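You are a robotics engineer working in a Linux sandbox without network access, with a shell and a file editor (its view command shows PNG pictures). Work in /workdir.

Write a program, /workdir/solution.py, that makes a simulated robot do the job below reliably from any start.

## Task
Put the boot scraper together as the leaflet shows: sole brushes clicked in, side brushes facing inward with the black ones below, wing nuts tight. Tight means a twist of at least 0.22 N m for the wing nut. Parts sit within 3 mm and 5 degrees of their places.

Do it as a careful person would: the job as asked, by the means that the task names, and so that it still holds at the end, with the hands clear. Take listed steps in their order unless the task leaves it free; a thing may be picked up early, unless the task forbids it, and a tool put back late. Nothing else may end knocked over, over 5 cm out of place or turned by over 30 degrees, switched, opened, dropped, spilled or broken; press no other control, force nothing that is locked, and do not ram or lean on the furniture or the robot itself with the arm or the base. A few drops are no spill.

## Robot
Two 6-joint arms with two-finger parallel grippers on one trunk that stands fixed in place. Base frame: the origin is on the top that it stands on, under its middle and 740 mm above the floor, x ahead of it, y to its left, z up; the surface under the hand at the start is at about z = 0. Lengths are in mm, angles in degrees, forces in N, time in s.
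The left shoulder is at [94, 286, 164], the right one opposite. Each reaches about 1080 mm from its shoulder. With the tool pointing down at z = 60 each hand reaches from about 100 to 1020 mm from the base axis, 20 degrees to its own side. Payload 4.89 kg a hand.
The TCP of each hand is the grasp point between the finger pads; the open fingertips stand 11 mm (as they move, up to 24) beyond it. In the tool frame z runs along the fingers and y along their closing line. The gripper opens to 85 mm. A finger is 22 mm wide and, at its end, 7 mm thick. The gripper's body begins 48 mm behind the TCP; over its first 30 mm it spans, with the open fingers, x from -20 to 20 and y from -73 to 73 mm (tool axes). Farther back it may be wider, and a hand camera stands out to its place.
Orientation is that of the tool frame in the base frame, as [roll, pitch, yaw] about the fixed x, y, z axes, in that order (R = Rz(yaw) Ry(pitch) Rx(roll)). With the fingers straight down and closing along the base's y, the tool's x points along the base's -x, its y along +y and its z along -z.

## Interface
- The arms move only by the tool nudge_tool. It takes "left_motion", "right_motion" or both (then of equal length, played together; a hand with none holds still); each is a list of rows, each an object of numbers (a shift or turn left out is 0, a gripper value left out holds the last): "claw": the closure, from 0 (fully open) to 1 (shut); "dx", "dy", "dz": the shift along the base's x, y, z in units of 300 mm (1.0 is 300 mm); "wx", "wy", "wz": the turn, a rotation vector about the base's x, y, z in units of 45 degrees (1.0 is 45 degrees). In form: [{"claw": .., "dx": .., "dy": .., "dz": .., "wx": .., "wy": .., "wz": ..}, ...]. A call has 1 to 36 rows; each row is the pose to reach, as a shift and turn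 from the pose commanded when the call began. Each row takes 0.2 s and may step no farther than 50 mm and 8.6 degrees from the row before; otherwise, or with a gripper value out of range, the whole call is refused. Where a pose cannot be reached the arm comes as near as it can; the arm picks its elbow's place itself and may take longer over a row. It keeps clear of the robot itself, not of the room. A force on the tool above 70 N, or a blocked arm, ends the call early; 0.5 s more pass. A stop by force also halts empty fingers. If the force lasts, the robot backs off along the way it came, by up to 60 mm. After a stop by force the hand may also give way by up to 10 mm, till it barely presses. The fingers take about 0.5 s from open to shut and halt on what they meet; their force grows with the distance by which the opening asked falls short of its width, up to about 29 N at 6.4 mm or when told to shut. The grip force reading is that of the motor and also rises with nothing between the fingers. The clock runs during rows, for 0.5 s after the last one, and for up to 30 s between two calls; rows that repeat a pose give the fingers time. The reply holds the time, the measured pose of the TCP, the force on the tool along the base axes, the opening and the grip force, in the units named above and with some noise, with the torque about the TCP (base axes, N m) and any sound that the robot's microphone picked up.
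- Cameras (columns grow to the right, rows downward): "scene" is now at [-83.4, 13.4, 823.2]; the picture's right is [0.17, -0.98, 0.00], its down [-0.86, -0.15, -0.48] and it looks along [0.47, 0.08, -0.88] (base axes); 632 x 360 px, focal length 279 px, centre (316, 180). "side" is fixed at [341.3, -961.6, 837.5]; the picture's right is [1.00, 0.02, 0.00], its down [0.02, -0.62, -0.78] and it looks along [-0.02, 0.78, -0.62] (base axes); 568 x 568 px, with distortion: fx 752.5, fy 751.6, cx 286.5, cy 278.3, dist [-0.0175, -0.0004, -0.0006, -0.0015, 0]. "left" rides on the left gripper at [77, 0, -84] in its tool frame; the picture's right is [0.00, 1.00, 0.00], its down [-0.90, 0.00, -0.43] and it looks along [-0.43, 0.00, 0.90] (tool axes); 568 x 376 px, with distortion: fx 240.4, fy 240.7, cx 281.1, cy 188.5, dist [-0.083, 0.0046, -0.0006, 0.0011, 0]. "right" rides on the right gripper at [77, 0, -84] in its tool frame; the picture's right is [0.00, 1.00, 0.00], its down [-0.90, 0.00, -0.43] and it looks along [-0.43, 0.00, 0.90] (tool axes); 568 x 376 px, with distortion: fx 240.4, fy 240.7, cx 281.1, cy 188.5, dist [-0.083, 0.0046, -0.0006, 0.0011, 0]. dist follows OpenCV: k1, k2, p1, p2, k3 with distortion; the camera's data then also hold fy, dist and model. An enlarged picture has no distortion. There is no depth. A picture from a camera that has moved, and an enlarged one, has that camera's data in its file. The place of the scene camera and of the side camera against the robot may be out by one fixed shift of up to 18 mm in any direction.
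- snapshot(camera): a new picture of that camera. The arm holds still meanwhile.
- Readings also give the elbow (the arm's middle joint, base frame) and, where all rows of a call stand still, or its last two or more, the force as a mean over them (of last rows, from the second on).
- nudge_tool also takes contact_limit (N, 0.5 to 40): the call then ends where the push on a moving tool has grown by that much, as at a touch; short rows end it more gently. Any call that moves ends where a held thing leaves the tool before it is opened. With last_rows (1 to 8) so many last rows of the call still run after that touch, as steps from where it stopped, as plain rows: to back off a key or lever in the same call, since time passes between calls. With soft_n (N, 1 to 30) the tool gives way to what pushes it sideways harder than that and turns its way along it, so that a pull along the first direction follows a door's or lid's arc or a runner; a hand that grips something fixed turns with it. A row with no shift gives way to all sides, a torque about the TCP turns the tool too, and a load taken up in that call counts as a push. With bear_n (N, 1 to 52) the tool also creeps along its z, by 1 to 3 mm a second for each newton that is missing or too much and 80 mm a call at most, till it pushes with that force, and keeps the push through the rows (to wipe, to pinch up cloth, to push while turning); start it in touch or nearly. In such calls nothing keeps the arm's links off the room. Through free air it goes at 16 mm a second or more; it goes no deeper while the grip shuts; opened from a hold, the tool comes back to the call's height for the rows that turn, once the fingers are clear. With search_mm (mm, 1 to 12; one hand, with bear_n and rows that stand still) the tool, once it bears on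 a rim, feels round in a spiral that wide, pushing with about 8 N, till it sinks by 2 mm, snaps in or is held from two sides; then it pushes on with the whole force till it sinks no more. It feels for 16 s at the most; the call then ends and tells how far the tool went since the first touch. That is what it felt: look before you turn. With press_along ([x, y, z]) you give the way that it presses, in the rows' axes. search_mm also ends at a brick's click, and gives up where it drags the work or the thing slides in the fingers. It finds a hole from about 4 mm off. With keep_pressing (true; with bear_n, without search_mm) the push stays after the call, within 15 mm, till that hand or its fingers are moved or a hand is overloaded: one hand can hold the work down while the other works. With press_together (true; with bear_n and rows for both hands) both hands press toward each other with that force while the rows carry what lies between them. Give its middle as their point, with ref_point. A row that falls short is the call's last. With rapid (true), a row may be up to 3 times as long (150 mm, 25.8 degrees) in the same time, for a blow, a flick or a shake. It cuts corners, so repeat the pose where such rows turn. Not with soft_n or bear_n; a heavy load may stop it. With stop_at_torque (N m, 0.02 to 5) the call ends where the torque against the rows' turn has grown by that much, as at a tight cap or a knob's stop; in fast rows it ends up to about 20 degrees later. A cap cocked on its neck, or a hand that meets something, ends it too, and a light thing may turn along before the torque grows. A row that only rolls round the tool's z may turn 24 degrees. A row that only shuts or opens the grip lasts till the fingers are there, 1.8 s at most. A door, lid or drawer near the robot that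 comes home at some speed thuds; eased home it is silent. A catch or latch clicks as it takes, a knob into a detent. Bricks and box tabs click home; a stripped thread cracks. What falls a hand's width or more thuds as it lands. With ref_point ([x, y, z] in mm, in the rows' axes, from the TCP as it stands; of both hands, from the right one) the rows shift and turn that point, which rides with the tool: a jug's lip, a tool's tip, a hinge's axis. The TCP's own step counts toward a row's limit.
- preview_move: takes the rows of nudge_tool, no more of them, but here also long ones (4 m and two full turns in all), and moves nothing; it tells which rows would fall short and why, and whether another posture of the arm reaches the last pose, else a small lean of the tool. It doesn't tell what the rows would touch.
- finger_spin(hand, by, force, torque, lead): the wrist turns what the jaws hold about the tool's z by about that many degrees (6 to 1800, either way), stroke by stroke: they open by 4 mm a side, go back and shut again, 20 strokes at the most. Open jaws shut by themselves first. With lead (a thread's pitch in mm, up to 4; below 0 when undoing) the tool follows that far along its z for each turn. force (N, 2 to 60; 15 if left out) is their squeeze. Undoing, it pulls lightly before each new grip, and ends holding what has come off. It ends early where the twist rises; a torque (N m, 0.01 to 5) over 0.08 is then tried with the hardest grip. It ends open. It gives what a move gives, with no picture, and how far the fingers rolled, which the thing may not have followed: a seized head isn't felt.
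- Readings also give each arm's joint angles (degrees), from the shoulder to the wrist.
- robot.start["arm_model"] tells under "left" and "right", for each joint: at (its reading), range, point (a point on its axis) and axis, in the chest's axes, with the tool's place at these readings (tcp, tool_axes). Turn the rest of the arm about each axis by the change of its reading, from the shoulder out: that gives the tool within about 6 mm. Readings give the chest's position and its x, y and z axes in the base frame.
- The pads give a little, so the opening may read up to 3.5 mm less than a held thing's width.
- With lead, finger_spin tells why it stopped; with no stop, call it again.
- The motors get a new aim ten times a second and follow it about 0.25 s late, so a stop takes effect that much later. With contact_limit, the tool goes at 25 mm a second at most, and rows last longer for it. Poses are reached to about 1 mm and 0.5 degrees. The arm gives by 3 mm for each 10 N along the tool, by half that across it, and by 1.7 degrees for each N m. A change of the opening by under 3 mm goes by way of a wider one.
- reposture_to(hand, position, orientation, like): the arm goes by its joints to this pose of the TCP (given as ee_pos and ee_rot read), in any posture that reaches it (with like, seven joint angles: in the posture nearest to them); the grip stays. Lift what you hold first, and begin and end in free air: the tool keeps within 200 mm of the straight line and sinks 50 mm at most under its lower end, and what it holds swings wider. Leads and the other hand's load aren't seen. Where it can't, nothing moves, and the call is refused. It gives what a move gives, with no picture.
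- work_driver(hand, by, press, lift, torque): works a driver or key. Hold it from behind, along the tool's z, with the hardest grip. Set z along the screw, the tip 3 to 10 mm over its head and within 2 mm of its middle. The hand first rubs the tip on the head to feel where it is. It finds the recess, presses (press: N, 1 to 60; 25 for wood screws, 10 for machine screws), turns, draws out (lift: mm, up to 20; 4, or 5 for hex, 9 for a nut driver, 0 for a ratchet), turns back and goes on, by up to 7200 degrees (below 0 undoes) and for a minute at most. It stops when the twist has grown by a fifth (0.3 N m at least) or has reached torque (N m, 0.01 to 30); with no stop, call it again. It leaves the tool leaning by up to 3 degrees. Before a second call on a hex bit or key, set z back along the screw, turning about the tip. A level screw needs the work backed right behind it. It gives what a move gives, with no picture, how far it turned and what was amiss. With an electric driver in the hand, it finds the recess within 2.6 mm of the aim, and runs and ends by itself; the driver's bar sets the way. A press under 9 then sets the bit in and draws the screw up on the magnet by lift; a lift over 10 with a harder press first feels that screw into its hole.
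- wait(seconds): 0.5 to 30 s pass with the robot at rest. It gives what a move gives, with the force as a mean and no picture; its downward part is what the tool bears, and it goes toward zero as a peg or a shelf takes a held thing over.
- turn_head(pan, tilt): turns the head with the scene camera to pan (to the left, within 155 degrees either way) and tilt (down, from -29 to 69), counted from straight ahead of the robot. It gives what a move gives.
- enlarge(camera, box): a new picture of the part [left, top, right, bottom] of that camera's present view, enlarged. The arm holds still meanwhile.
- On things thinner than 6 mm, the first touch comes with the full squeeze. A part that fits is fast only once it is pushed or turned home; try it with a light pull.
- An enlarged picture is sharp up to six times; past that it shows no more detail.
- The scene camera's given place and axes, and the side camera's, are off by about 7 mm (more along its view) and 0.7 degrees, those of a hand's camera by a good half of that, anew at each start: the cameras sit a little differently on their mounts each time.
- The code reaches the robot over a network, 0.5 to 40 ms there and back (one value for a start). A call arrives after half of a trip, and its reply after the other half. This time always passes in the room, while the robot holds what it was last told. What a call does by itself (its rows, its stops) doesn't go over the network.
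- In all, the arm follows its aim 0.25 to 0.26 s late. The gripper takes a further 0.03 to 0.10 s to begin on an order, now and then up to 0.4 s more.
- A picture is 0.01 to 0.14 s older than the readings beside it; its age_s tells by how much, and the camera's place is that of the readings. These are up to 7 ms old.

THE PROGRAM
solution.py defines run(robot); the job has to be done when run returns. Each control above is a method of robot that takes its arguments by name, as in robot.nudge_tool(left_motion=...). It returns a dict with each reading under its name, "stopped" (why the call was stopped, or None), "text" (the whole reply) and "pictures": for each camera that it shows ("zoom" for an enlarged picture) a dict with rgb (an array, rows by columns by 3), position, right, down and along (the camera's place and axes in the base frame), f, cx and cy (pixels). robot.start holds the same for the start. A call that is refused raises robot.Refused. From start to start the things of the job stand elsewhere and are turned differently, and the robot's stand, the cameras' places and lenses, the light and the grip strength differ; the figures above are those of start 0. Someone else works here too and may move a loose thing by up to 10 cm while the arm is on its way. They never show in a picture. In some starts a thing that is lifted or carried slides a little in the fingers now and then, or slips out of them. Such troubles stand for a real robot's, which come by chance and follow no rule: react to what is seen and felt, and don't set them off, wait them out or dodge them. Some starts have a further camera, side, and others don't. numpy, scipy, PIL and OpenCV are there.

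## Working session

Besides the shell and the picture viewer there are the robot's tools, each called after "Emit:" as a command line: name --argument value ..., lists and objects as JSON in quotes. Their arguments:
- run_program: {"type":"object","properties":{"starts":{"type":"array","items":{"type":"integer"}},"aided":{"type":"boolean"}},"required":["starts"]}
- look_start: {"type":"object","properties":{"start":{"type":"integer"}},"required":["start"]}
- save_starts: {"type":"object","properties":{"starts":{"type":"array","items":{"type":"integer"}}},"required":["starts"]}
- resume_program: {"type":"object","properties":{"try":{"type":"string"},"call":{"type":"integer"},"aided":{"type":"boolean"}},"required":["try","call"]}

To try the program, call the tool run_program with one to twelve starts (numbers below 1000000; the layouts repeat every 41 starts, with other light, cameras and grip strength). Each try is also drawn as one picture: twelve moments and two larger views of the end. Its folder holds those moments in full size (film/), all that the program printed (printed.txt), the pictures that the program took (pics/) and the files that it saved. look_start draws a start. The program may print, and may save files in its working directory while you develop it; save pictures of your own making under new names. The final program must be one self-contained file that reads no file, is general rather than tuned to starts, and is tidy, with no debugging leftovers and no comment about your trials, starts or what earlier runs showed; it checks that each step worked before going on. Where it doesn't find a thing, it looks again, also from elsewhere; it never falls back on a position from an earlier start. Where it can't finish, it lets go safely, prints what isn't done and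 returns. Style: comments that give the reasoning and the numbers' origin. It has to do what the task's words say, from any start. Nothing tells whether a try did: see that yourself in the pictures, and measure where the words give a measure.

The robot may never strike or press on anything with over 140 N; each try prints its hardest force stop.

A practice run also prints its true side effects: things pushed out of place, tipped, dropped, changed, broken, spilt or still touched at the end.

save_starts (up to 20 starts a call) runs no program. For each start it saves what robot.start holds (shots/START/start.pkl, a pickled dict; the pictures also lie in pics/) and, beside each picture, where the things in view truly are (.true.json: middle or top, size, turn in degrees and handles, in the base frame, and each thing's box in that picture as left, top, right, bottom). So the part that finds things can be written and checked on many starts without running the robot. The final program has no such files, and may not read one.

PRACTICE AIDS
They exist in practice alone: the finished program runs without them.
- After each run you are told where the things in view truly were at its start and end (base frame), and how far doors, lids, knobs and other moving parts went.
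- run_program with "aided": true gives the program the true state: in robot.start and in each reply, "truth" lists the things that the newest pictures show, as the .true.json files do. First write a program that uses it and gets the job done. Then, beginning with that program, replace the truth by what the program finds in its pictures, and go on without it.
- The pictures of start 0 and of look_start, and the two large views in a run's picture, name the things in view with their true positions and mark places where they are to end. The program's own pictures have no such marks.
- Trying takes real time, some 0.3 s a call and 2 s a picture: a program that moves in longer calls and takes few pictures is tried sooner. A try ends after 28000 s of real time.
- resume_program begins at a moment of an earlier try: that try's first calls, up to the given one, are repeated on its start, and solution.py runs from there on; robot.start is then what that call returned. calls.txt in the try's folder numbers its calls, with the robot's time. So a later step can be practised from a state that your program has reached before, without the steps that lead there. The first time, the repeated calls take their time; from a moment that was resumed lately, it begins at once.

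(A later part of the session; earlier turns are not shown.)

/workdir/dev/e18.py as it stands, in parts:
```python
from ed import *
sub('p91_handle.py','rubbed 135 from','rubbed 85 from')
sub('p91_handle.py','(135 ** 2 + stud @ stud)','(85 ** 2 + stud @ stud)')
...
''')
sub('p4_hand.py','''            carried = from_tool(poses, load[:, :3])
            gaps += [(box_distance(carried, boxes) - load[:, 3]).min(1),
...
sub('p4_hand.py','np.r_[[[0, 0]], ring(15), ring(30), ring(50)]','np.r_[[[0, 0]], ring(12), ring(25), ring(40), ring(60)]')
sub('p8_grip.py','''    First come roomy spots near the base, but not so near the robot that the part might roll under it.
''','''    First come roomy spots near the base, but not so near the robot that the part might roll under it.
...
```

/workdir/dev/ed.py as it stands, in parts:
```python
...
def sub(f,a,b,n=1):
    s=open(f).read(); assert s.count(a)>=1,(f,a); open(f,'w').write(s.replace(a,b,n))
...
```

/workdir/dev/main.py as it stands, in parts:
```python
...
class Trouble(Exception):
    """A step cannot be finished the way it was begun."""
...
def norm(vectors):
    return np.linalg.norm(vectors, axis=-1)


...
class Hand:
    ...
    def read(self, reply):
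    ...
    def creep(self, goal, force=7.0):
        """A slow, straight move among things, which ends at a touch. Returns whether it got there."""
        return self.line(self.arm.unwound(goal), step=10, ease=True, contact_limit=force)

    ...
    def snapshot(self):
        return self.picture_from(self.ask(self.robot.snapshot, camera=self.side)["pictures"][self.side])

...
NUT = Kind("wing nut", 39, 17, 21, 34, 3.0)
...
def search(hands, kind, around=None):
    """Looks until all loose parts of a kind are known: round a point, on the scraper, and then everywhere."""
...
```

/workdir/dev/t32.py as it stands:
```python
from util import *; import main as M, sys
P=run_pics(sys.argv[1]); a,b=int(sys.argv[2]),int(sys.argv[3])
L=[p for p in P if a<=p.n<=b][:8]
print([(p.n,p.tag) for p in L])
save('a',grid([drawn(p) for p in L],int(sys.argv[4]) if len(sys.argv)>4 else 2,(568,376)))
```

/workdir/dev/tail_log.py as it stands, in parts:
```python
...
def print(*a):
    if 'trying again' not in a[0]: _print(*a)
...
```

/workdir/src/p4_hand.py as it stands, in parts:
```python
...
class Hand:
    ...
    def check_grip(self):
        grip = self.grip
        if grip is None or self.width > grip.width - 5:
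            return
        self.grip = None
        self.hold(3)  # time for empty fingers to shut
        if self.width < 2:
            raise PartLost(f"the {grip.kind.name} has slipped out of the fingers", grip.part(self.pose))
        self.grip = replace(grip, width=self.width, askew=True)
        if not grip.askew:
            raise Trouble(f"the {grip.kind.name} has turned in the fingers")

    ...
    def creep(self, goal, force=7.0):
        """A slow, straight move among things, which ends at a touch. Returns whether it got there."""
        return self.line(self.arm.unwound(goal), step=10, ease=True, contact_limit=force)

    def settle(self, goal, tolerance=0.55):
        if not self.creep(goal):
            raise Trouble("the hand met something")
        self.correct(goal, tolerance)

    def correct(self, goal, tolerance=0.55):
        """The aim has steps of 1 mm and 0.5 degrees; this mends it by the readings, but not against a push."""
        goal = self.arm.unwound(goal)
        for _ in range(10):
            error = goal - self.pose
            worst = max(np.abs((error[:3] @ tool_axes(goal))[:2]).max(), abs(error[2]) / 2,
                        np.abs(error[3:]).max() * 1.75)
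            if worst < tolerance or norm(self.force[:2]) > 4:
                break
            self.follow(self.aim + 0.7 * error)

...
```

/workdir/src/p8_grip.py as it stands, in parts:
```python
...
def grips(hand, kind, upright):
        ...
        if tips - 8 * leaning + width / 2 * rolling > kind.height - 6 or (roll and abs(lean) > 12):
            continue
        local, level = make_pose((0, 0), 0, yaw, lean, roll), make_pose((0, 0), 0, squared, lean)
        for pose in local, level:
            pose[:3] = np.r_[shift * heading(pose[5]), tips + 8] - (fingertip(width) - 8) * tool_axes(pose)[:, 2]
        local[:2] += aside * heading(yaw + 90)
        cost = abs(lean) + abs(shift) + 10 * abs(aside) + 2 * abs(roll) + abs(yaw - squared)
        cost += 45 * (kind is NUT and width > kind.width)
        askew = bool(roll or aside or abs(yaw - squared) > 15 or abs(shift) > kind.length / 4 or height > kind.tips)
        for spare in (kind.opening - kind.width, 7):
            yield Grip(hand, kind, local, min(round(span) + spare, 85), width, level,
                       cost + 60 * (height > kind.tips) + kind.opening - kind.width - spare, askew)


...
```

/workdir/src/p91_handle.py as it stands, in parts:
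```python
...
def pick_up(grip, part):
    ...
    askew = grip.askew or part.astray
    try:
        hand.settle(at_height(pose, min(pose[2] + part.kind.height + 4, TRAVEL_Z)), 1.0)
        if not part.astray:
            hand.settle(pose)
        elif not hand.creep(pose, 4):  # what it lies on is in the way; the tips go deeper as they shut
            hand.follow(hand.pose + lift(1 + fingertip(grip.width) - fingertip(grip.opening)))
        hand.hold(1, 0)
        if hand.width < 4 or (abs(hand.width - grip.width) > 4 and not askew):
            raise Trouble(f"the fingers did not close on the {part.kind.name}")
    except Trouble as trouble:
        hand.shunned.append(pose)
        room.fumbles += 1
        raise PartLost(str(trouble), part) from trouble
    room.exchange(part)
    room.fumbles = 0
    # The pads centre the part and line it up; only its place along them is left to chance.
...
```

```bash
cd /workdir; cp -r src src_033; for r in runs/033_*; do echo == $r; grep -E "TROUBLE|  !|SHOVE|PRESSED|search |END|pulled|first base" $r/log.txt | grep -v "heard: snap'\] None" | sed -E 's/ +/ /g' | cut -c1-170; done
```

```text
== runs/033_start225
 3 3 first base base (286 482 z0 y93) 0.83 true-est [0.7 1.8] dz 0.0 yaw -0.7 tilt 0
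 122 164 pulled [285.9 483.6] 271.94
 142 205 pulled [320.3 438.1] 271.27
 878 1473 END cpu 103.70 real 2163.99 pics 181
== runs/033_start227
 3 5 first base None None
 29 29 first base base (305 75 z0 y92) 0.66 true-est [ 5.8 -7. ] dz 0.0 yaw -1.2 tilt 0
 228 369 ! ['heard: thud'] None
 229 370 ! [] stopped in row 3 (right hand): the held thing left the tool; the commanded pose is now the measured one
 229 370 TROUBLE in pick_up : the sleeve has slipped out of the fingers
 229 370 search sleeve [495.5 -0.8]
 526 971 ! [] stopped in row 14 (left hand): the held thing left the tool; the commanded pose is now the measured one
 527 972 TROUBLE in pick_up : the yellow side brush has slipped out of the fingers
 527 972 search yellow side brush [ 319.4 -148. ]
 551 1023 ! [] stopped in row 14 (left hand): the held thing left the tool; the commanded pose is now the measured one
 552 1024 TROUBLE in pick_up : the yellow side brush has slipped out of the fingers
 554 1027 search yellow side brush [ 318.3 -147.8]
 967 1709 END cpu 188.79 real 2572.13 pics 201
== runs/033_start229
 4 7 first base None None
 30 32 first base base (249 97 z0 y4) 0.77 true-est [1.5 3.5] dz 0.0 yaw 0.2 tilt 0
 98 137 pulled [293.5 86.9] 3.66
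 105 154 TROUBLE in pick_up : the fingers did not close on the sole brush
 107 158 search sole brush [ 351.5 -256.8]
 763 1294 TROUBLE in pick_up : the fingers did not close on the wing nut
 765 1298 search wing nut [ 604.6 -211.2]
 793 1358 TROUBLE in pick_up : the fingers did not close on the wing nut
 795 1362 search wing nut [ 605.8 -209.3]
 819 1433 SHOVE True *wing nut (608 -208 z0 y52) 0.57
 930 1637 END cpu 166.13 real 2366.50 pics 182
== runs/033_start230
 3 2 first base base (290 469 z0 y177) 0.99 true-est [-3.5 2.2] dz 0.0 yaw 0.8 tilt 0
 116 159 pulled [286.4 469.9] 357.79
 135 215 pulled [286.4 469.9] 357.79
 165 271 pulled [378.7 432.7] 359.12
 830 1390 END cpu 100.07 real 2120.53 pics 172
== runs/033_start231
 3 3 first base base (265 568 z0 y166) 0.83 true-est [0.2 5.2] dz 0.0 yaw 1.7 tilt 0
 119 166 pulled [265.1 573.4] 167.89
 134 198 ! [] stopped in row 6 (left hand): the held thing left the tool; the commanded pose is now the measured one
 143 201 pulled [306.1 597.5] 179.74
 158 230 ! [] stopped in row 3 (left hand): the held thing left the tool; the commanded pose is now the measured one
 164 234 pulled [356.9 614.2] 179.08
 665 1127 TROUBLE in pick_up : the fingers did not close on the wing nut
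 667 1131 search wing nut [559.5 294.5]
 873 1487 TROUBLE in pick_up : the fingers did not close on the wing nut
 875 1492 search wing nut [581.1 810.8]
 900 1547 TROUBLE in pick_up : the fingers did not close on the wing nut
 902 1551 search wing nut [583.2 808. ]
 928 1610 SHOVE True wing nut (584 806 z0 y122) 0.73
1045 1821 END cpu 177.27 real 2621.10 pics 222
== runs/033_start232
 3 3 first base base (276 387 z0 y85) 0.87 true-est [ 2.1 -4.2] dz 0.0 yaw -0.3 tilt 0
 120 194 pulled [277.8 383.5] 264.68
 140 261 pulled [277.8 383.5] 264.68
 163 324 pulled [277.8 383.5] 264.68
 193 371 pulled [328.5 333.8] 278.61
 214 402 pulled [341.1 319.3] 278.80
 280 526 ! [] stopped in row 1 (left hand): the force on the tool passed its limit at 70 N (the readings are from after the stop); the commanded pose is now the measured 
 280 526 TROUBLE in pick_up : the fingers did not close on the sole brush
 282 531 search sole brush [169.8 31.5]
 309 580 ! [] stopped in row 14 (left hand): the held thing left the tool; the commanded pose is now the measured one
 310 582 TROUBLE in pick_up : the sole brush has slipped out of the fingers
 312 584 search sole brush [119.4 101.5]
 498 897 ! ['heard: thud'] stopped in row 14 (right hand): the held thing left the tool; the commanded pose is now the measured one
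 499 898 TROUBLE in pick_up : the black side brush has slipped out of the fingers
 499 898 search black side brush [317.3 96.2]
1005 1706 END cpu 204.91 real 2505.67 pics 223
== runs/033_start247
 3 3 first base base (284 282 z0 y86) 0.81 true-est [-4.5 -6. ] dz 0.0 yaw -0.7 tilt 0
 116 159 pulled [278. 275.9] 265.63
 145 212 pulled [298.7 236.1] 265.74
 802 1361 END cpu 104.08 real 2114.65 pics 173
== runs/033_start249
 3 3 first base base (309 380 z0 y92) 0.71 true-est [ 0.4 -2.3] dz 0.0 yaw -0.0 tilt 0
 116 143 pulled [327.7 385.9] 263.41
 897 1505 END cpu 113.50 real 2259.57 pics 172
== runs/033_start253
 3 3 first base None None
 29 27 first base base (244 88 z0 y165) 0.89 true-est [-1.7 -2.5] dz 0.0 yaw -0.5 tilt 0
 102 125 pulled [268.3 65.1] 345.13
 133 192 TROUBLE in pick_up : the sole brush needs another grip
 338 602 ! [] stopped in row 2 (right hand): it sank and bears again, or is held from two sides; the commanded pose is now the measured one
 561 987 TROUBLE in put_down : the wing nut has turned in the fingers
 769 1363 TROUBLE in pick_up : the fingers did not close on the wing nut
 771 1368 search wing nut [ 538. -177.4]
 888 1579 END cpu 154.42 real 2373.04 pics 174
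== runs/033_start260
 3 4 first base None None
 29 30 first base base (253 89 z0 y-1) 0.92 true-est [-3.5 0.3] dz 0.0 yaw -0.4 tilt 0
 99 125 pulled [276.5 77.5] -0.47
 767 1256 END cpu 90.92 real 1953.66 pics 158
```

```bash
cd /workdir; show(){ awk -v a=$2 -v b=$3 '$1>=a && $1<=b' runs/033_start$1/all.txt | sed -E 's/ +/ /g; s/; the commanded.*//; s/contact_limit/cl/' | cut -c1-230; }; show 232 255 312 | grep -v "r20"; cd dev; python3 t32.py 033_start232 275 292 3
```

```text
 255 487.8 l r3 [160.7, -26.3, 179.9] [-179.8, -13.2, 80.1] F [-0.3, -0.4, 0.7] M [-0.01, 0.02, 0.0] w 85.2 
 257 489.5 l r5 [215.7, -21.9, 181.3] [-156.2, -0.6, 59.9] F [0.1, -0.7, 0.3] M [0.0, -0.03, 0.0] w 85.2 
 259 493.3 l r15 [101.6, 45.8, 179.3] [156.4, -1.4, 60.5] F [-0.4, -0.2, 0.4] M [-0.01, 0.04, 0.02] w 85.2 
 262 498.7 l r1 [174.1, -95.1, 179.7] [151.9, -35.9, 129.4] F [0.1, 0.1, 0.4] M [0.02, 0.01, -0.01] w 85.2 
 263 499 round [170. 31.] 45 ['*sole bru (170 34 z0 y90) 0.88 true-est [-1.7 0.3] dz 0.0 yaw 0.1 tilt 0']
 263 499 PICK left sole bru (170 34 z0 y90) 0.88 local [ 0. 0. 28. 0. 0. 0.] open 52 cost 0
 265 508.2 l r5 [170.0, 33.6, 180.8] [-179.9, 0.0, -89.9] F [-0.4, -0.7, 0.1] M [0.01, -0.01, 0.0] w 52.0 
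 266 512.6 l r13 {'cl': 7.0} [171.0, 33.3, 98.5] [-179.8, 0.2, -90.0] F [-0.2, -0.2, 0.3] M [0.0, -0.01, 0.02] w 52.0 
 267 513 inspect [-0.5 -2.2] 0.29 true-est [ 0.5 -0.2] dz 0.0 yaw -0.2 tilt 0
 268 515.0 l r7 {'cl': 7.0} [170.0, 32.1, 67.4] [179.9, -0.2, -90.0] F [0.3, -0.1, 0.3] M [0.02, 0.0, -0.01] w 52.0 
 269 517.5 l r8 {'cl': 7.0} [170.4, 31.4, 30.1] [179.6, -0.2, -90.0] F [-0.3, 1.9, 5.6] M [0.04, 0.21, 0.01] w 52.5 
 270 518.2 l r1 [170.5, 31.6, 29.9] [179.7, -0.2, -89.6] F [1.0, -0.3, 10.5] M [0.05, 0.36, -0.03] w 53.1 
 271 519.0 l r1 [169.8, 31.2, 30.1] [179.8, 0.1, -89.8] F [-0.6, 1.1, 14.0] M [0.07, 0.45, -0.01] w 53.0 
 272 519.6 l r1 [169.7, 31.1, 29.8] [179.7, 0.1, -89.8] F [-0.6, -0.6, 15.6] M [0.15, 0.59, -0.05] w 53.0 
 273 520.4 l r1 [169.5, 31.0, 29.6] [179.5, 0.1, -89.8] F [-1.2, 0.4, 19.7] M [0.08, 0.68, -0.04] w 53.7 
 274 521.1 l r1 [169.2, 30.7, 29.6] [179.9, -0.1, -89.9] F [-2.1, 2.3, 22.1] M [0.12, 0.8, -0.1] w 54.2 
 275 521.8 l r1 [169.7, 30.8, 29.4] [179.8, -0.2, -89.8] F [-0.7, -1.0, 23.9] M [0.07, 0.9, 0.04] w 54.3 
 276 522.5 l r1 [169.8, 30.8, 29.3] [179.7, 0.0, -89.7] F [-2.1, -0.2, 26.9] M [0.14, 1.01, 0.03] w 54.8 
 277 523.2 l r1 [170.1, 31.0, 29.4] [179.9, 0.1, -89.6] F [-1.6, -2.4, 29.6] M [0.1, 1.11, 0.13] w 54.8 
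 278 523.9 l r1 [170.1, 31.1, 29.3] [179.9, 0.1, -89.6] F [-1.5, -2.2, 29.8] M [0.13, 1.14, 0.09] w 54.8 
 279 525.1 l r1 [168.8, 31.1, 29.0] [-180.0, -0.2, -89.9] F [-3.4, -1.4, 33.1] M [0.11, 1.26, 0.08] w 55.6 
 280 526.2 l r1 [169.7, 35.2, 24.5] [-179.0, 0.2, -89.8] F [0.2, 4.2, 14.0] M [0.1, 0.07, 0.03] w 8.1 stopped in row 1 (left hand): the force on the tool passed its limit at 70 N (the readings are from after the 
 280 526 ! [] stopped in row 1 (left hand): the force on the tool passed its limit at 70 N (the readings are from after the stop)
 280 526 TROUBLE in pick_up : the fingers did not close on the sole brush
 281 527.6 l r1 [169.8, 35.0, 24.7] [-178.9, 0.2, -89.8] F [0.0, -0.4, 0.8] M [-0.05, -0.03, -0.01] w 15.7 
 282 530.9 l r14 [167.6, 33.7, 179.2] [-179.8, -0.1, -89.9] F [0.7, 0.5, 1.0] M [0.01, 0.02, -0.01] w 15.7 
 282 531 search sole brush [169.8 31.5]
 283 532.2 l r3 [158.3, 85.8, 245.1] [179.8, -13.2, -79.9] F [0.3, -0.2, -0.6] M [0.01, -0.01, 0.02] w 85.3 
 285 533.7 l r4 [257.4, 100.8, 226.7] [155.4, -12.4, -77.4] F [-0.1, -0.7, -0.2] M [0.03, -0.01, 0.01] w 85.3 
 287 537.0 l r13 [141.2, 141.4, 223.3] [-167.3, -24.7, -102.3] F [0.6, -0.2, 0.6] M [0.02, 0.01, 0.03] w 85.3 
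 289 539.1 l r7 [149.6, -4.9, 247.8] [-180.0, 11.1, -120.2] F [-0.1, 0.2, 0.3] M [0.01, 0.0, 0.02] w 85.3 
 290 539 round [169.8 31.5] 120 ['*sole bru (120 102 z0 y90) 0.83 true-est [-0.6 1.2] dz 0.0 yaw -0.3 tilt 0']
 290 539 known ['*sole bru (120 102 z0 y90) 0.83']
 290 539 CLOSE *sole bru (120 102 z0 y90) 0.83
 291 544.4 l r5 [146.9, 150.6, 183.0] [-179.5, -13.4, -120.3] F [-0.3, 0.7, 0.0] M [0.0, 0.03, 0.01] w 85.3 
 293 546.1 l r5 [218.0, 145.2, 179.0] [154.2, -24.2, -114.6] F [-0.3, 0.2, -0.3] M [-0.02, -0.01, 0.04] w 85.3 
 297 554.3 l r14 [107.9, -4.2, 180.3] [154.8, -24.3, 125.2] F [-1.0, 0.0, -0.3] M [-0.01, 0.0, -0.03] w 85.3 
 298 554 round [120.2 101.6] 45 ['*sole bru (119 102 z0 y90) 0.89 true-est [-1. 0.3] dz 0.0 yaw -0.1 tilt 0']
 298 554 PICK left sole bru (119 102 z0 y90) 0.89 local [ 0. 0. 28. 0. 0. 0.] open 52 cost 0
 299 561.2 l r19 [119.6, 101.5, 199.6] [164.5, 7.9, -165.9] F [-0.5, -0.3, -0.4] M [0.04, 0.01, -0.03] w 52.6 
 300 563.9 l r11 [118.6, 102.8, 179.7] [-179.9, 0.1, -89.9] F [0.0, -0.3, -1.1] M [0.02, -0.01, 0.0] w 52.6 
 301 568.3 l r13 {'cl': 7.0} [119.7, 101.7, 98.4] [-179.9, 0.1, -90.0] F [-0.2, 0.2, -0.4] M [-0.01, 0.0, 0.0] w 52.6 
 302 568 inspect [ 0.6 -1.5] 0.20 true-est [0.4 0.9] dz 0.0 yaw -0.3 tilt 0
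 303 570.7 l r7 {'cl': 7.0} [119.7, 101.7, 68.5] [-179.9, 0.2, -89.6] F [-0.3, 0.1, -0.2] M [0.03, 0.03, 0.01] w 52.6 
 304 571.4 l r1 [120.3, 100.0, 68.5] [-179.9, 0.2, -89.5] F [-0.3, -0.3, -0.1] M [0.0, 0.01, 0.02] w 52.6 
 305 574.0 l r8 {'cl': 7.0} [119.1, 100.6, 27.9] [179.7, -0.3, -89.6] F [-0.8, 0.8, 0.1] M [0.03, -0.01, 0.01] w 52.6 
 306 574.7 l r1 [120.4, 99.9, 27.8] [-179.8, -0.2, -89.9] F [1.0, -0.9, 0.5] M [0.03, 0.01, -0.01] w 52.6 
 307 575.4 l r1 [120.0, 100.6, 27.9] [180.0, 0.3, -89.9] F [0.1, -0.1, 0.6] M [-0.01, -0.03, -0.01] w 52.6 
 308 576.8 l r1 [120.2, 100.5, 28.0] [180.0, 0.3, -89.9] F [-0.2, -0.3, -0.3] M [0.01, -0.01, -0.01] w 35.9 
 309 580.5 l r14 [119.4, 101.4, 170.4] [-180.0, 0.0, -89.9] F [-0.4, -0.2, 0.0] M [0.01, 0.02, -0.01] w 0.0 stopped in row 14 (left hand): the held thing left the tool
 309 580 ! [] stopped in row 14 (left hand): the held thing left the tool
 310 581.6 l r3 [119.4, 101.4, 170.5] [-180.0, -0.1, -89.9] F [0.4, -0.5, 0.6] M [-0.01, 0.02, 0.02] w 0.0 
 310 582 TROUBLE in pick_up : the sole brush has slipped out of the fingers
 311 582.5 l r1 [119.4, 101.4, 170.4] [-180.0, -0.1, -89.9] F [-0.4, 0.7, -0.4] M [0.0, -0.01, 0.04] w 7.8 
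 312 583.9 l r4 [118.8, 101.1, 180.3] [-180.0, -0.1, -89.9] F [0.2, -0.5, 0.2] M [0.0, 0.01, 0.0] w 7.8 
 312 584 search sole brush [119.4 101.5]
[(284, 'look_round'), (286, 'look_round'), (288, 'look_round'), (290, 'look_round'), (292, 'look_round')]
```

View /workdir/v/a.png

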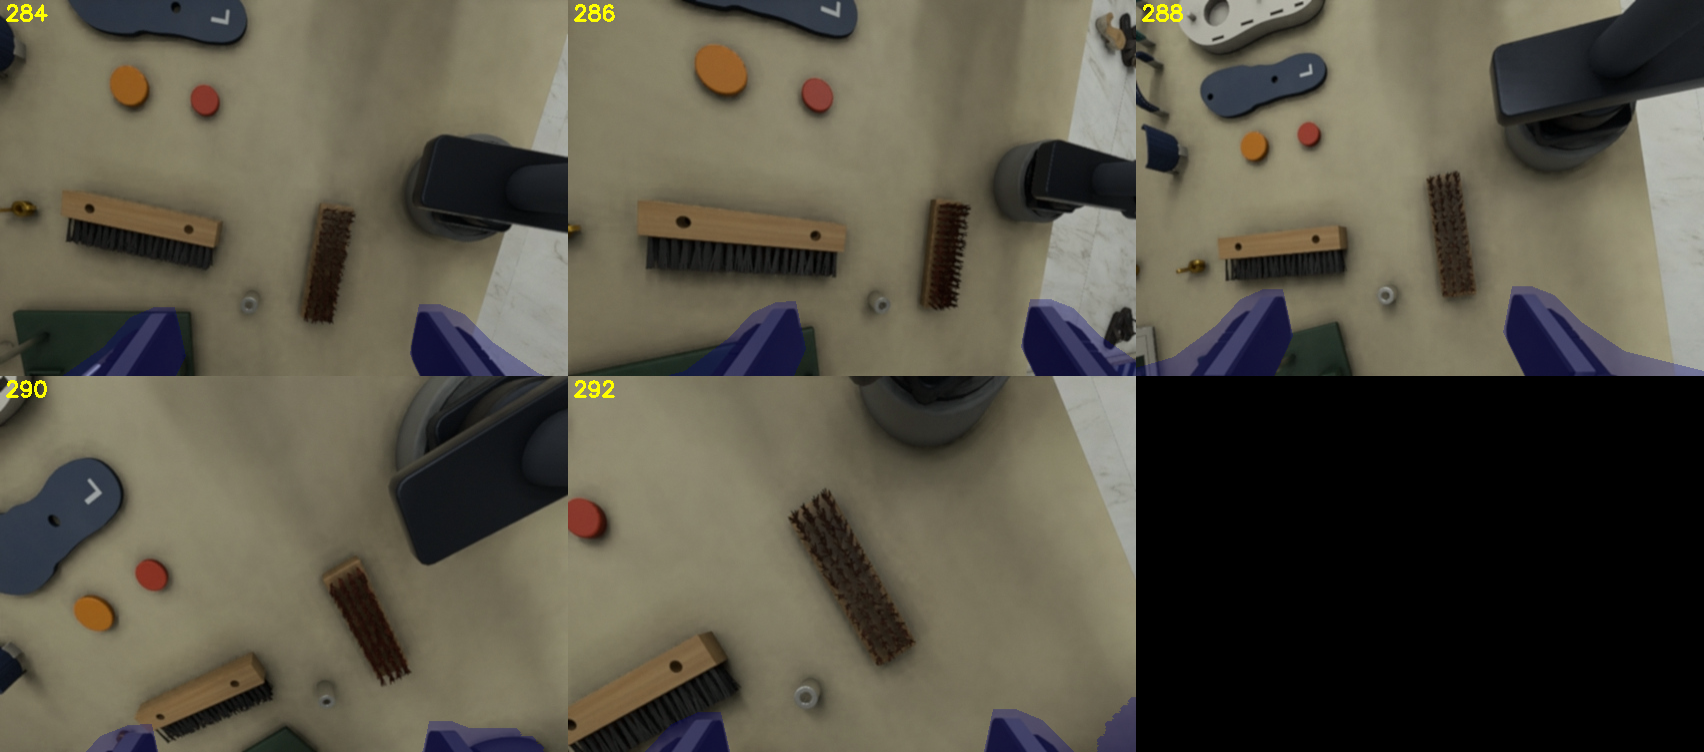

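```bash
cd /workdir; show(){ echo "== $1"; awk -v a=$2 -v b=$3 '$1>=a && $1<=b' runs/033_start$1/all.txt | sed -E 's/ +/ /g; s/; the commanded.*//; s/contact_limit/cl/; s/the force on the tool changed.*/TOUCH/' | cut -c1-200; }; show 231 128 137; show 231 154 160;  show 231 657 665; show 231 866 873; show 231 893 900; show 229 98 105; show 229 756 763; show 253 761 769
```

```text
== 231
 128 183.6 l r1 [365.9, 586.7, 77.1] [179.8, 0.2, -45.0] F [-0.5, 0.3, 0.3] M [-0.02, 0.02, 0.0] w 30.3 
 129 184.4 l r1 [365.4, 587.9, 76.0] [-179.7, -0.1, -45.0] F [-0.1, 0.2, 0.2] M [0.01, -0.03, 0.03] w 30.3 
 130 185.3 l r1 [365.6, 587.9, 76.1] [-179.8, -0.1, -45.0] F [0.7, 0.5, -0.1] M [0.04, -0.03, 0.02] w 7.7 
 131 186.7 l r4 {'bear_n': 7, 'press_along': [0, 0, 1]} [365.6, 587.9, 76.1] [-179.8, -0.1, -45.0] F [1.0, 0.7, -6.3] M [-0.01, -0.03, -0.01] w 7.7 
 132 191.2 l r20 {'bear_n': 7, 'press_along': [0, 0, 1]} [383.0, 602.2, 84.8] [179.4, 0.1, -44.8] F [-18.4, -13.3, -0.1] M [-0.06, 0.1, 0.15] w 7.7 
 133 195.8 l r20 {'bear_n': 7, 'press_along': [0, 0, 1]} [406.3, 620.4, 97.4] [179.0, 0.0, -44.7] F [-19.0, -16.3, 2.6] M [-0.43, 0.39, 0.3] w 7.7 
 134 197.5 l r20 {'bear_n': 7, 'press_along': [0, 0, 1]} [417.5, 627.7, 96.7] [-179.5, -0.3, -45.0] F [0.2, -0.1, -0.5] M [0.03, 0.02, -0.02] w 0.0 stopped in row 6 (left hand): the held thing left th
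 134 198 ! [] stopped in row 6 (left hand): the held thing left the tool
 135 198.6 l r1 [416.9, 626.9, 96.6] [-179.6, -0.3, -45.0] F [0.8, -0.4, -0.5] M [0.01, 0.06, 0.01] w 29.9 
 136 201.4 l r11 [417.6, 626.5, 180.1] [-179.5, -0.2, -45.0] F [0.3, 1.0, -0.9] M [-0.02, 0.01, 0.0] w 29.9 
== 231
 154 218.4 l r1 [402.0, 632.6, 76.1] [179.8, -0.1, -75.1] F [2.9, -0.3, 0.5] M [0.02, -0.05, -0.04] w 7.4 
 155 219.7 l r4 {'bear_n': 7, 'press_along': [0, 0, 1]} [402.0, 632.6, 76.1] [179.7, -0.1, -75.0] F [0.6, 1.1, -6.8] M [-0.01, -0.03, -0.06] w 7.4 
 156 224.3 l r20 {'bear_n': 7, 'press_along': [0, 0, 1]} [422.4, 639.7, 85.1] [179.0, 0.0, -75.0] F [-20.8, -7.2, -3.1] M [-0.02, 0.09, -0.05] w 7.4 
 157 228.8 l r20 {'bear_n': 7, 'press_along': [0, 0, 1]} [451.2, 650.6, 98.8] [178.9, 0.0, -75.1] F [-17.7, -7.5, -4.6] M [-0.11, 0.24, -0.02] w 7.4 
 158 229.9 l r5 {'bear_n': 7, 'press_along': [0, 0, 1]} [451.9, 652.1, 90.4] [179.2, 0.3, -75.2] F [-0.7, -0.4, -2.4] M [0.01, -0.1, -0.04] w 7.4 stopped in row 3 (left hand): the held thing left the 
 158 230 ! [] stopped in row 3 (left hand): the held thing left the tool
 159 231.2 l r1 [451.9, 652.2, 90.4] [179.2, 0.2, -75.2] F [0.8, 0.5, -0.5] M [-0.02, -0.01, 0.03] w 30.4 
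 160 234.2 l r12 [451.5, 651.6, 180.2] [179.2, 0.3, -75.2] F [0.6, 0.9, 0.5] M [0.02, 0.01, 0.0] w 30.4 
== 231
 657 1094.3 l r1 [452.8, 647.7, 120.3] [179.9, 0.1, -118.4] F [0.2, 0.3, 0.1] M [0.01, 0.0, 0.02] w 50.0 
 658 1096.9 l r10 [452.0, 646.7, 179.7] [179.9, 0.1, -118.4] F [0.1, -0.7, 0.5] M [-0.01, 0.0, -0.04] w 50.0 
 658 1097 FITTED wing nut (np.float64(-95.0), np.float64(-35.0))
 658 1097 PICK left wing nut (560 294 z0 y146) 0.82 local [-13.6 0. 29.9 -0. -24. 0. ] open 34 cost 31
 659 1113.2 l r6 [419.9, 452.8, 199.9] [171.8, 9.2, -77.5] F [-0.1, -0.4, -0.6] M [-0.02, 0.02, -0.02] w 34.2 
 660 1116.6 l r14 [571.0, 285.8, 180.6] [179.8, 23.7, -34.3] F [-0.3, 1.2, -0.8] M [-0.01, 0.01, 0.01] w 34.2 
 661 1120.8 l r13 {'cl': 7.0} [569.8, 287.1, 100.0] [-179.9, 23.9, -34.1] F [0.1, 0.2, -0.3] M [0.0, 0.03, -0.01] w 34.2 
 662 1121 inspect [-0.1 0. ] 1.28 true-est [-0.1 -0.7] dz -0.5 yaw -0.9 tilt 0
 663 1123.9 l r9 {'cl': 7.0} [571.0, 287.8, 54.7] [180.0, 24.0, -33.1] F [-0.1, 0.3, 0.0] M [-0.01, -0.02, -0.04] w 34.2 
 664 1125.9 l r7 {'cl': 7.0} [571.0, 286.6, 30.2] [180.0, 24.0, -33.1] F [0.2, 0.5, -1.0] M [0.04, -0.01, 0.02] w 34.2 
 665 1126.9 l r1 [571.0, 286.6, 30.2] [180.0, 24.0, -33.1] F [-0.5, 0.2, -0.3] M [0.01, 0.02, 0.03] w 0.0 
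 665 1127 TROUBLE in pick_up : the fingers did not close on the wing nut
== 231
 866 1466.6 l r10 [262.2, 651.4, 180.7] [-179.8, -0.1, -158.4] F [0.2, 0.4, 0.5] M [0.0, 0.02, 0.01] w 49.7 
 866 1467 FITTED wing nut (np.float64(95.0), np.float64(-35.0))
 866 1467 PICK left wing nut (582 810 z0 y154) 0.99 local [ 13.2 -3.5 29.9 6.2 23.2 165. ] open 29 cost 56
 867 1474.6 l r10 [572.2, 820.2, 180.2] [179.9, 23.7, 139.2] F [-0.5, 0.1, -0.5] M [0.01, 0.02, -0.01] w 28.7 
 868 1479.6 l r13 {'cl': 7.0} [571.1, 819.4, 99.6] [179.8, 24.0, 138.8] F [-0.8, 0.3, 1.1] M [-0.02, -0.02, -0.01] w 28.7 
 869 1480 inspect [-0.6 0.3] -1.12 true-est [-0.1 1.5] dz -0.5 yaw 1.0 tilt 0
 870 1482.6 l r9 {'cl': 7.0} [570.2, 820.1, 55.0] [179.9, 24.1, 137.8] F [-0.5, 0.1, 0.4] M [-0.02, -0.03, -0.01] w 28.7 
 871 1484.7 l r7 {'cl': 7.0} [571.8, 819.5, 29.5] [180.0, 24.1, 138.3] F [-0.5, 0.1, 0.4] M [0.02, 0.04, 0.0] w 28.7 
 872 1485.4 l r1 [570.8, 819.8, 29.5] [-180.0, 24.1, 137.8] F [0.2, 0.0, -0.5] M [0.01, 0.0, -0.02] w 28.7 
 873 1486.6 l r1 [571.1, 820.6, 31.8] [179.8, 24.2, 137.8] F [0.3, 0.9, 5.6] M [0.01, -0.03, -0.02] w 4.0 
 873 1487 TROUBLE in pick_up : the fingers did not close on the wing nut
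== 231
 893 1523 round [582.8 808.3] 45 ['*wing nut (583 808 z0 y138) 0.81 true-est [-0.1 -1. ] dz -0.5 yaw -0.2 tilt 0']
 893 1523 PICK left wing nut (583 808 z0 y138) 0.81 local [ 13.2 -3.5 29.9 6.2 23.2 165. ] open 39 cost 46
 894 1532.2 l r20 [538.1, 785.2, 179.8] [-165.4, 11.1, -125.2] F [0.7, -0.1, -0.2] M [-0.05, -0.02, -0.01] w 39.3 
 895 1536.2 l r17 [577.0, 820.3, 179.2] [-179.6, 24.3, 123.5] F [0.0, -0.6, -0.9] M [0.02, 0.0, 0.0] w 39.3 
 896 1540.4 l r13 {'cl': 7.0} [574.9, 819.6, 100.5] [-179.9, 24.0, 123.5] F [-0.3, 0.6, 0.6] M [0.03, -0.01, -0.02] w 39.3 
 897 1540 inspect [-0. -0.2] -0.82 true-est [-0.4 1.2] dz -0.5 yaw 0.6 tilt 0
 898 1543.4 l r9 {'cl': 7.0} [576.0, 819.9, 54.2] [179.6, 23.8, 122.3] F [0.1, 0.0, 0.5] M [0.01, -0.02, 0.0] w 39.3 
 899 1545.5 l r7 {'cl': 7.0} [576.5, 819.4, 30.2] [-179.8, 24.1, 122.4] F [-0.2, 0.1, -0.7] M [-0.01, 0.0, 0.01] w 39.3 
 900 1546.6 l r1 [576.3, 820.3, 32.7] [-180.0, 24.1, 122.4] F [-1.3, 0.9, 5.4] M [-0.07, 0.0, 0.01] w 4.2 
 900 1547 TROUBLE in pick_up : the fingers did not close on the wing nut
== 229
 98 137 base [-0.3 0.1] -0.04 true-est [-0.5 1.1] dz -0.6 yaw 0.3 tilt 0
 98 137 pulled [293.5 86.9] 3.66
 98 137 PICK left sole bru (352 -251 z0 y-0) 0.93 local [ 0. 0. 28. 0. 0. 0.] open 43 cost 9
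 99 141.8 l r10 [353.7, -249.4, 178.6] [-180.0, -0.2, 179.7] F [-0.2, 0.8, -0.5] M [-0.03, -0.01, -0.01] w 43.9 
 100 146.0 l r12 {'cl': 7.0} [350.4, -253.4, 99.4] [179.9, -0.2, 179.6] F [-0.1, 0.6, -0.1] M [0.01, 0.02, -0.01] w 43.9 
 101 146 inspect [-0.3 -5.3] 1.37 true-est [0.5 0.8] dz 0.0 yaw -0.1 tilt 0
 102 148.6 l r8 {'cl': 7.0} [351.9, -255.3, 67.6] [-180.0, 0.2, -178.9] F [-0.1, 0.0, -0.4] M [-0.01, 0.02, 0.02] w 43.9 
 103 149.4 l r1 [351.1, -256.7, 68.8] [-180.0, 0.2, -178.9] F [-0.4, 0.7, 0.8] M [-0.01, -0.04, 0.0] w 43.9 
 104 152.0 l r8 {'cl': 7.0} [351.2, -257.3, 28.1] [-180.0, 0.2, -178.9] F [0.2, 0.0, 0.0] M [-0.01, 0.0, 0.04] w 43.9 
 105 153.5 l r1 [351.7, -257.6, 28.2] [179.9, 0.0, -178.9] F [0.0, 0.4, -0.2] M [-0.01, 0.0, 0.02] w 0.0 
 105 154 TROUBLE in pick_up : the fingers did not close on the sole brush
== 229
 756 1277.5 r r15 [307.0, -319.2, 619.9] [179.7, -0.2, -179.9] F [-0.2, -0.2, 0.2] M [-0.01, 0.0, 0.02] w 49.6 
 757 1279.7 l r7 [392.3, 88.0, 453.0] [179.5, 0.0, 180.0] F [0.4, 0.2, 0.5] M [0.02, -0.01, -0.04] w 39.0 
 758 1284.1 l r19 [598.3, -223.2, 176.6] [-179.7, 24.0, -126.4] F [-0.7, -0.5, -0.4] M [-0.02, 0.0, 0.0] w 39.0 
 759 1288.2 l r13 {'cl': 7.0} [598.5, -223.1, 100.7] [-179.7, 24.0, -126.4] F [-0.9, -0.5, 0.1] M [0.02, 0.0, 0.0] w 39.0 
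 760 1288 inspect [-1.4 0.6] -1.97 true-est [ 0.4 -0.2] dz -0.5 yaw 1.3 tilt 0
 761 1291.3 l r9 {'cl': 7.0} [595.5, -221.8, 53.6] [179.7, 23.9, -128.2] F [0.2, -1.0, -0.8] M [0.01, -0.04, 0.0] w 39.0 
 762 1293.3 l r7 {'cl': 7.0} [596.0, -221.8, 30.7] [180.0, 24.0, -128.3] F [-0.6, 1.0, 0.0] M [-0.02, 0.01, -0.02] w 39.0 
 763 1294.3 l r1 [595.7, -222.1, 32.4] [180.0, 24.1, -128.3] F [-0.7, 0.3, 4.2] M [0.09, -0.01, 0.02] w 4.1 
 763 1294 TROUBLE in pick_up : the fingers did not close on the wing nut
== 253
 761 1336.7 l r1 [377.3, 103.8, 119.0] [179.9, 0.3, 138.2] F [-0.6, 0.1, 1.1] M [0.0, 0.02, 0.02] w 49.9 
 762 1339.2 l r10 [376.4, 103.7, 180.7] [179.9, 0.3, 138.2] F [0.2, 0.3, -0.6] M [0.0, 0.03, 0.0] w 49.9 
 762 1339 FITTED wing nut (np.float64(95.0), np.float64(65.0))
 762 1339 PICK left wing nut (540 -177 z0 y159) 0.99 local [13.6 -0. 29.9 0. 24. 0. ] open 24 cost 51.53
 763 1349.8 l r20 [504.3, -127.9, 179.0] [171.0, -18.1, 6.3] F [0.5, 0.8, 0.2] M [-0.03, -0.02, 0.0] w 24.0 
 764 1352.5 l r11 [525.9, -171.5, 180.2] [179.7, -23.7, -21.3] F [-0.3, -0.3, -0.2] M [0.01, 0.01, -0.02] w 24.0 
 765 1356.8 l r13 {'cl': 7.0} [526.8, -171.8, 100.0] [180.0, -24.2, -21.4] F [-0.8, 0.0, 0.7] M [0.02, 0.01, 0.03] w 24.0 
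 766 1357 inspect [-1.8 -0.2] 0.08 true-est [ 0.1 -0.4] dz -0.5 yaw -0.7 tilt 0
 767 1359.8 l r9 {'cl': 7.0} [525.5, -172.3, 54.9] [180.0, -24.2, -21.4] F [-1.0, 0.0, 0.4] M [-0.02, -0.03, -0.02] w 24.0 
 768 1361.9 l r7 {'cl': 7.0} [525.1, -172.5, 30.4] [180.0, -24.2, -21.4] F [0.2, 0.3, -0.2] M [-0.01, -0.02, -0.01] w 24.0 
 769 1362.8 l r1 [525.1, -172.5, 32.1] [-179.8, -23.9, -21.4] F [-0.4, 0.0, 3.8] M [0.0, -0.02, 0.02] w 3.8 
 769 1363 TROUBLE in pick_up : the fingers did not close on the wing nut
```

```bash
cd /workdir; cat > dev/t68.py <<'E'
import re,glob,collections,numpy as np
S=collections.defaultdict(lambda:[0,0,[]])
for f in sorted(glob.glob('runs/0[23]*/log.txt')):
    L=open(f).read().splitlines()
    for i,l in enumerate(L):
        m=re.search(r'PICK \w+ (\S+ ?\S*) \(.*local \[(.*)\] open (\d+)',l)
        if not m or not m[1].startswith('wing'): continue
        v=np.array(m[2].split(),float); h=np.array([np.cos(np.radians(v[5])),np.sin(np.radians(v[5]))]); lean=v[3:5]@[-h[1],h[0]]
        if abs(lean)<1: continue
        sh=v[:2]@h-16.2*np.sin(np.radians(lean)); key=(round(abs(lean)),int(round(sh*np.sign(lean)/7))*7,'across' if abs(abs(v[5])%180-90)<46 else '','high' if v[2]>33 else '')
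        nxt=next((x for x in L[i+1:] if 'PUT' in x or 'TROUBLE' in x or 'FITTED' in x),'')
        ok='PUT' in nxt and '*' not in nxt
        S[key][0]+=1; S[key][1]+=ok
        if not ok: S[key][2].append(f[5:-8]+':'+l.split()[0]+' '+nxt[11:][-28:])
for k in sorted(S): print(k,S[k][:2],S[k][2][:4])
E
python3 dev/t68.py; grep -A3 "search wing nut \[559" runs/033_start231/log.txt | cut -c1-200
cat > solution.py <<'E'
def run(robot):
    r=robot.snapshot(camera="scene")
    print([t for t in r["truth"] if t["name"]=="scraper base"])
E
```

```text
(12, 0, '', '') [11, 11] []
(12, 7, '', '') [5, 5] []
(24, 0, '', '') [16, 13] ['022_start2:1000 s slipped out of the fingers', '026_start171:916 id not close on the wing nut', '033_start253:550 ut has turned in the fingers']
(24, 7, '', '') [8, 0] ['025_start133:753 id not close on the wing nut', '029_start24:834 id not close on the wing nut', '033_start229:755 id not close on the wing nut', '033_start229:784 id not close on the wing nut']
(36, 0, '', '') [6, 5] ['025_start131:893 ng nut (320 -69 z0 y45) 1.00']
(36, 0, 'across', '') [1, 0] ['023_start50:1000 ng nut (295 308 z0 y45) 1.00']
(36, 7, '', '') [1, 0] ['029_start24:799 id not close on the wing nut']
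(45, -7, 'across', '') [5, 0] ['024_start44:219 han a row can; nothing moved', '024_start53:250 s slipped out of the fingers', '024_start54:280  nut (645 -294 z0 y270) 1.00', '024_start57:270 ng nut (345 -69 z0 y90) 1.00']
 667  1131 search wing nut [559.5 294.5]
 675  1139   round [559.5 294.5] 120 ['*wing nut (507 304 z0 y142) 0.91 true-est [ 0.2 -0.8] dz -0.5 yaw 1.0 tilt 0']
 675  1139   known ['wing nut (456 200 z0 y168) 1.00', 'wing nut (582 810 z0 y154) 0.99', '*wing nut (507 304 z0 y142) 0.91']
 675  1139 CLOSE *wing nut (507 304 z0 y142) 0.91
```

Emit:
resume_program --try "033_start231" --call 157 --aided true

```text
start 231: the program ran to its end; ended at 226 s after 1 calls; force stops 0; side effects: bs base is still touched; picture: runs/034_start231/film.png
truly, at the start (base frame, mm): scraper base middle [265.0, 573.0, 50.0], turned 168.0 degrees; scraper bar middle [473.0, 636.0, 21.0], turned -93.0 degrees; stiff side brush middle [354.0, 760.0, 13.0], turned -89.0 degrees; soft side brush middle [178.0, 857.0, 13.0], turned -78.0 degrees; stiff side brush middle [314.0, 314.0, 13.0], turned 91.0 degrees; soft side brush middle [239.0, 394.0, 13.0], turned 89.0 degrees; spacer sleeve middle [637.0, 903.0, 14.0], turned -166.0 degrees; spacer sleeve middle [476.0, 945.0, 14.0], turned -96.0 degrees; spacer sleeve middle [375.0, 392.0, 14.0], turned 141.0 degrees; spacer sleeve middle [468.0, 376.0, 14.0], turned -80.0 degrees; sole brush middle [267.0, 981.0, 18.0], turned 108.0 degrees; sole brush middle [267.0, 226.0, 18.0], turned 101.0 degrees; wing nut middle [542.0, 916.0, 10.0], turned -62.0 degrees; wing nut middle [582.0, 812.0, 10.0], turned 154.0 degrees; wing nut middle [560.0, 295.0, 10.0], turned 146.0 degrees; wing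 nut middle [456.0, 200.0, 10.0], turned 166.0 degrees
truly, at the end (base frame, mm): scraper base middle [357.0, 614.0, 50.0], turned 180.0 degrees; scraper bar middle [371.0, 856.0, 21.0], turned 180.0 degrees; stiff side brush middle [354.0, 760.0, 13.0], turned -89.0 degrees; soft side brush middle [178.0, 857.0, 13.0], turned -78.0 degrees; stiff side brush middle [314.0, 314.0, 13.0], turned 91.0 degrees; soft side brush middle [239.0, 394.0, 13.0], turned 89.0 degrees; spacer sleeve middle [637.0, 903.0, 14.0], turned -166.0 degrees; spacer sleeve middle [476.0, 945.0, 14.0], turned -96.0 degrees; spacer sleeve middle [375.0, 392.0, 14.0], turned 141.0 degrees; spacer sleeve middle [468.0, 376.0, 14.0], turned -80.0 degrees; sole brush middle [267.0, 981.0, 18.0], turned 108.0 degrees; sole brush middle [267.0, 226.0, 18.0], turned 101.0 degrees; wing nut middle [542.0, 916.0, 10.0], turned -62.0 degrees; wing nut middle [582.0, 812.0, 10.0], turned 154.0 degrees; wing nut middle [560.0, 295.0, 10.0], turned 146.0 degrees; wing nut middle [456.0, 200.0, 10.0], turned 166.0 degrees
[{'name': 'scraper base', 'centre': [357.0, 614.0, 50.0], 'size': [244.0, 200.0, 100.0], 'yaw': 180.0, 'tilt': 0, 'foot_top_z': [0.0, 101.0]}]
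```

```bash
cd /workdir; cat > dev/e20.py <<'E'
from ed import *
sub('p4_hand.py','''        if not self.creep(goal):
            raise Trouble("the hand met something")
        self.correct(goal, tolerance)
''','''        if self.creep(goal):
            self.correct(goal, tolerance)
            if self.force[2] < 4:
                return
        raise Trouble("the hand met something")
''')
sub('p4_hand.py','''            if worst < tolerance or norm(self.force[:2]) > 4:''','''            if worst < tolerance or max(norm(self.force[:2]), self.force[2]) > 4:''')
sub('p4_hand.py','''self.width > grip.width - 5:''','''self.width > max(grip.width - 5, 2):''')
sub('p91_handle.py','''if hand.width < 4 or (abs''','''if hand.width < 3 or (abs''')
sub('p8_grip.py','''        askew = bool(roll or aside or abs(yaw - squared) > 15 or abs(shift) > kind.length / 4 or height > kind.tips)
''','''        # Pads whose edge passes over a nut's hub, which is 10 high, get hold of its wings alone.
        high = height > kind.tips or (kind is NUT and tips + shift * np.tan(np.radians(lean)) > 9.5)
        askew = bool(roll or aside or abs(yaw - squared) > 15 or abs(shift) > kind.length / 4 or high)
''')
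sub('p8_grip.py','cost + 60 * (height > kind.tips) +','cost + 60 * high +')
E
cd dev; python3 e20.py; ./build.sh tail_log.py; python3 lint.py | tail -2; grep -h -E "'contact_limit': 7" ../runs/033_*/all.txt | python3 -c "
import sys,re,numpy as np
F=np.array([[float(x) for x in re.search(r'F \[(.*?)\]',l)[1].split(',')] for l in sys.stdin if 'stopped' not in l]); print(len(F),np.percentile(F[:,2],[0,1,50,99,99.9,100]),np.sort(F[:,2])[-8:])"
```

```text
undefined []
lines 2349 long []
1373 [-2.4   -1.6   -0.1    1.1    1.614  5.6  ] [1.2 1.3 1.3 1.3 1.3 1.3 1.8 5.6]
```

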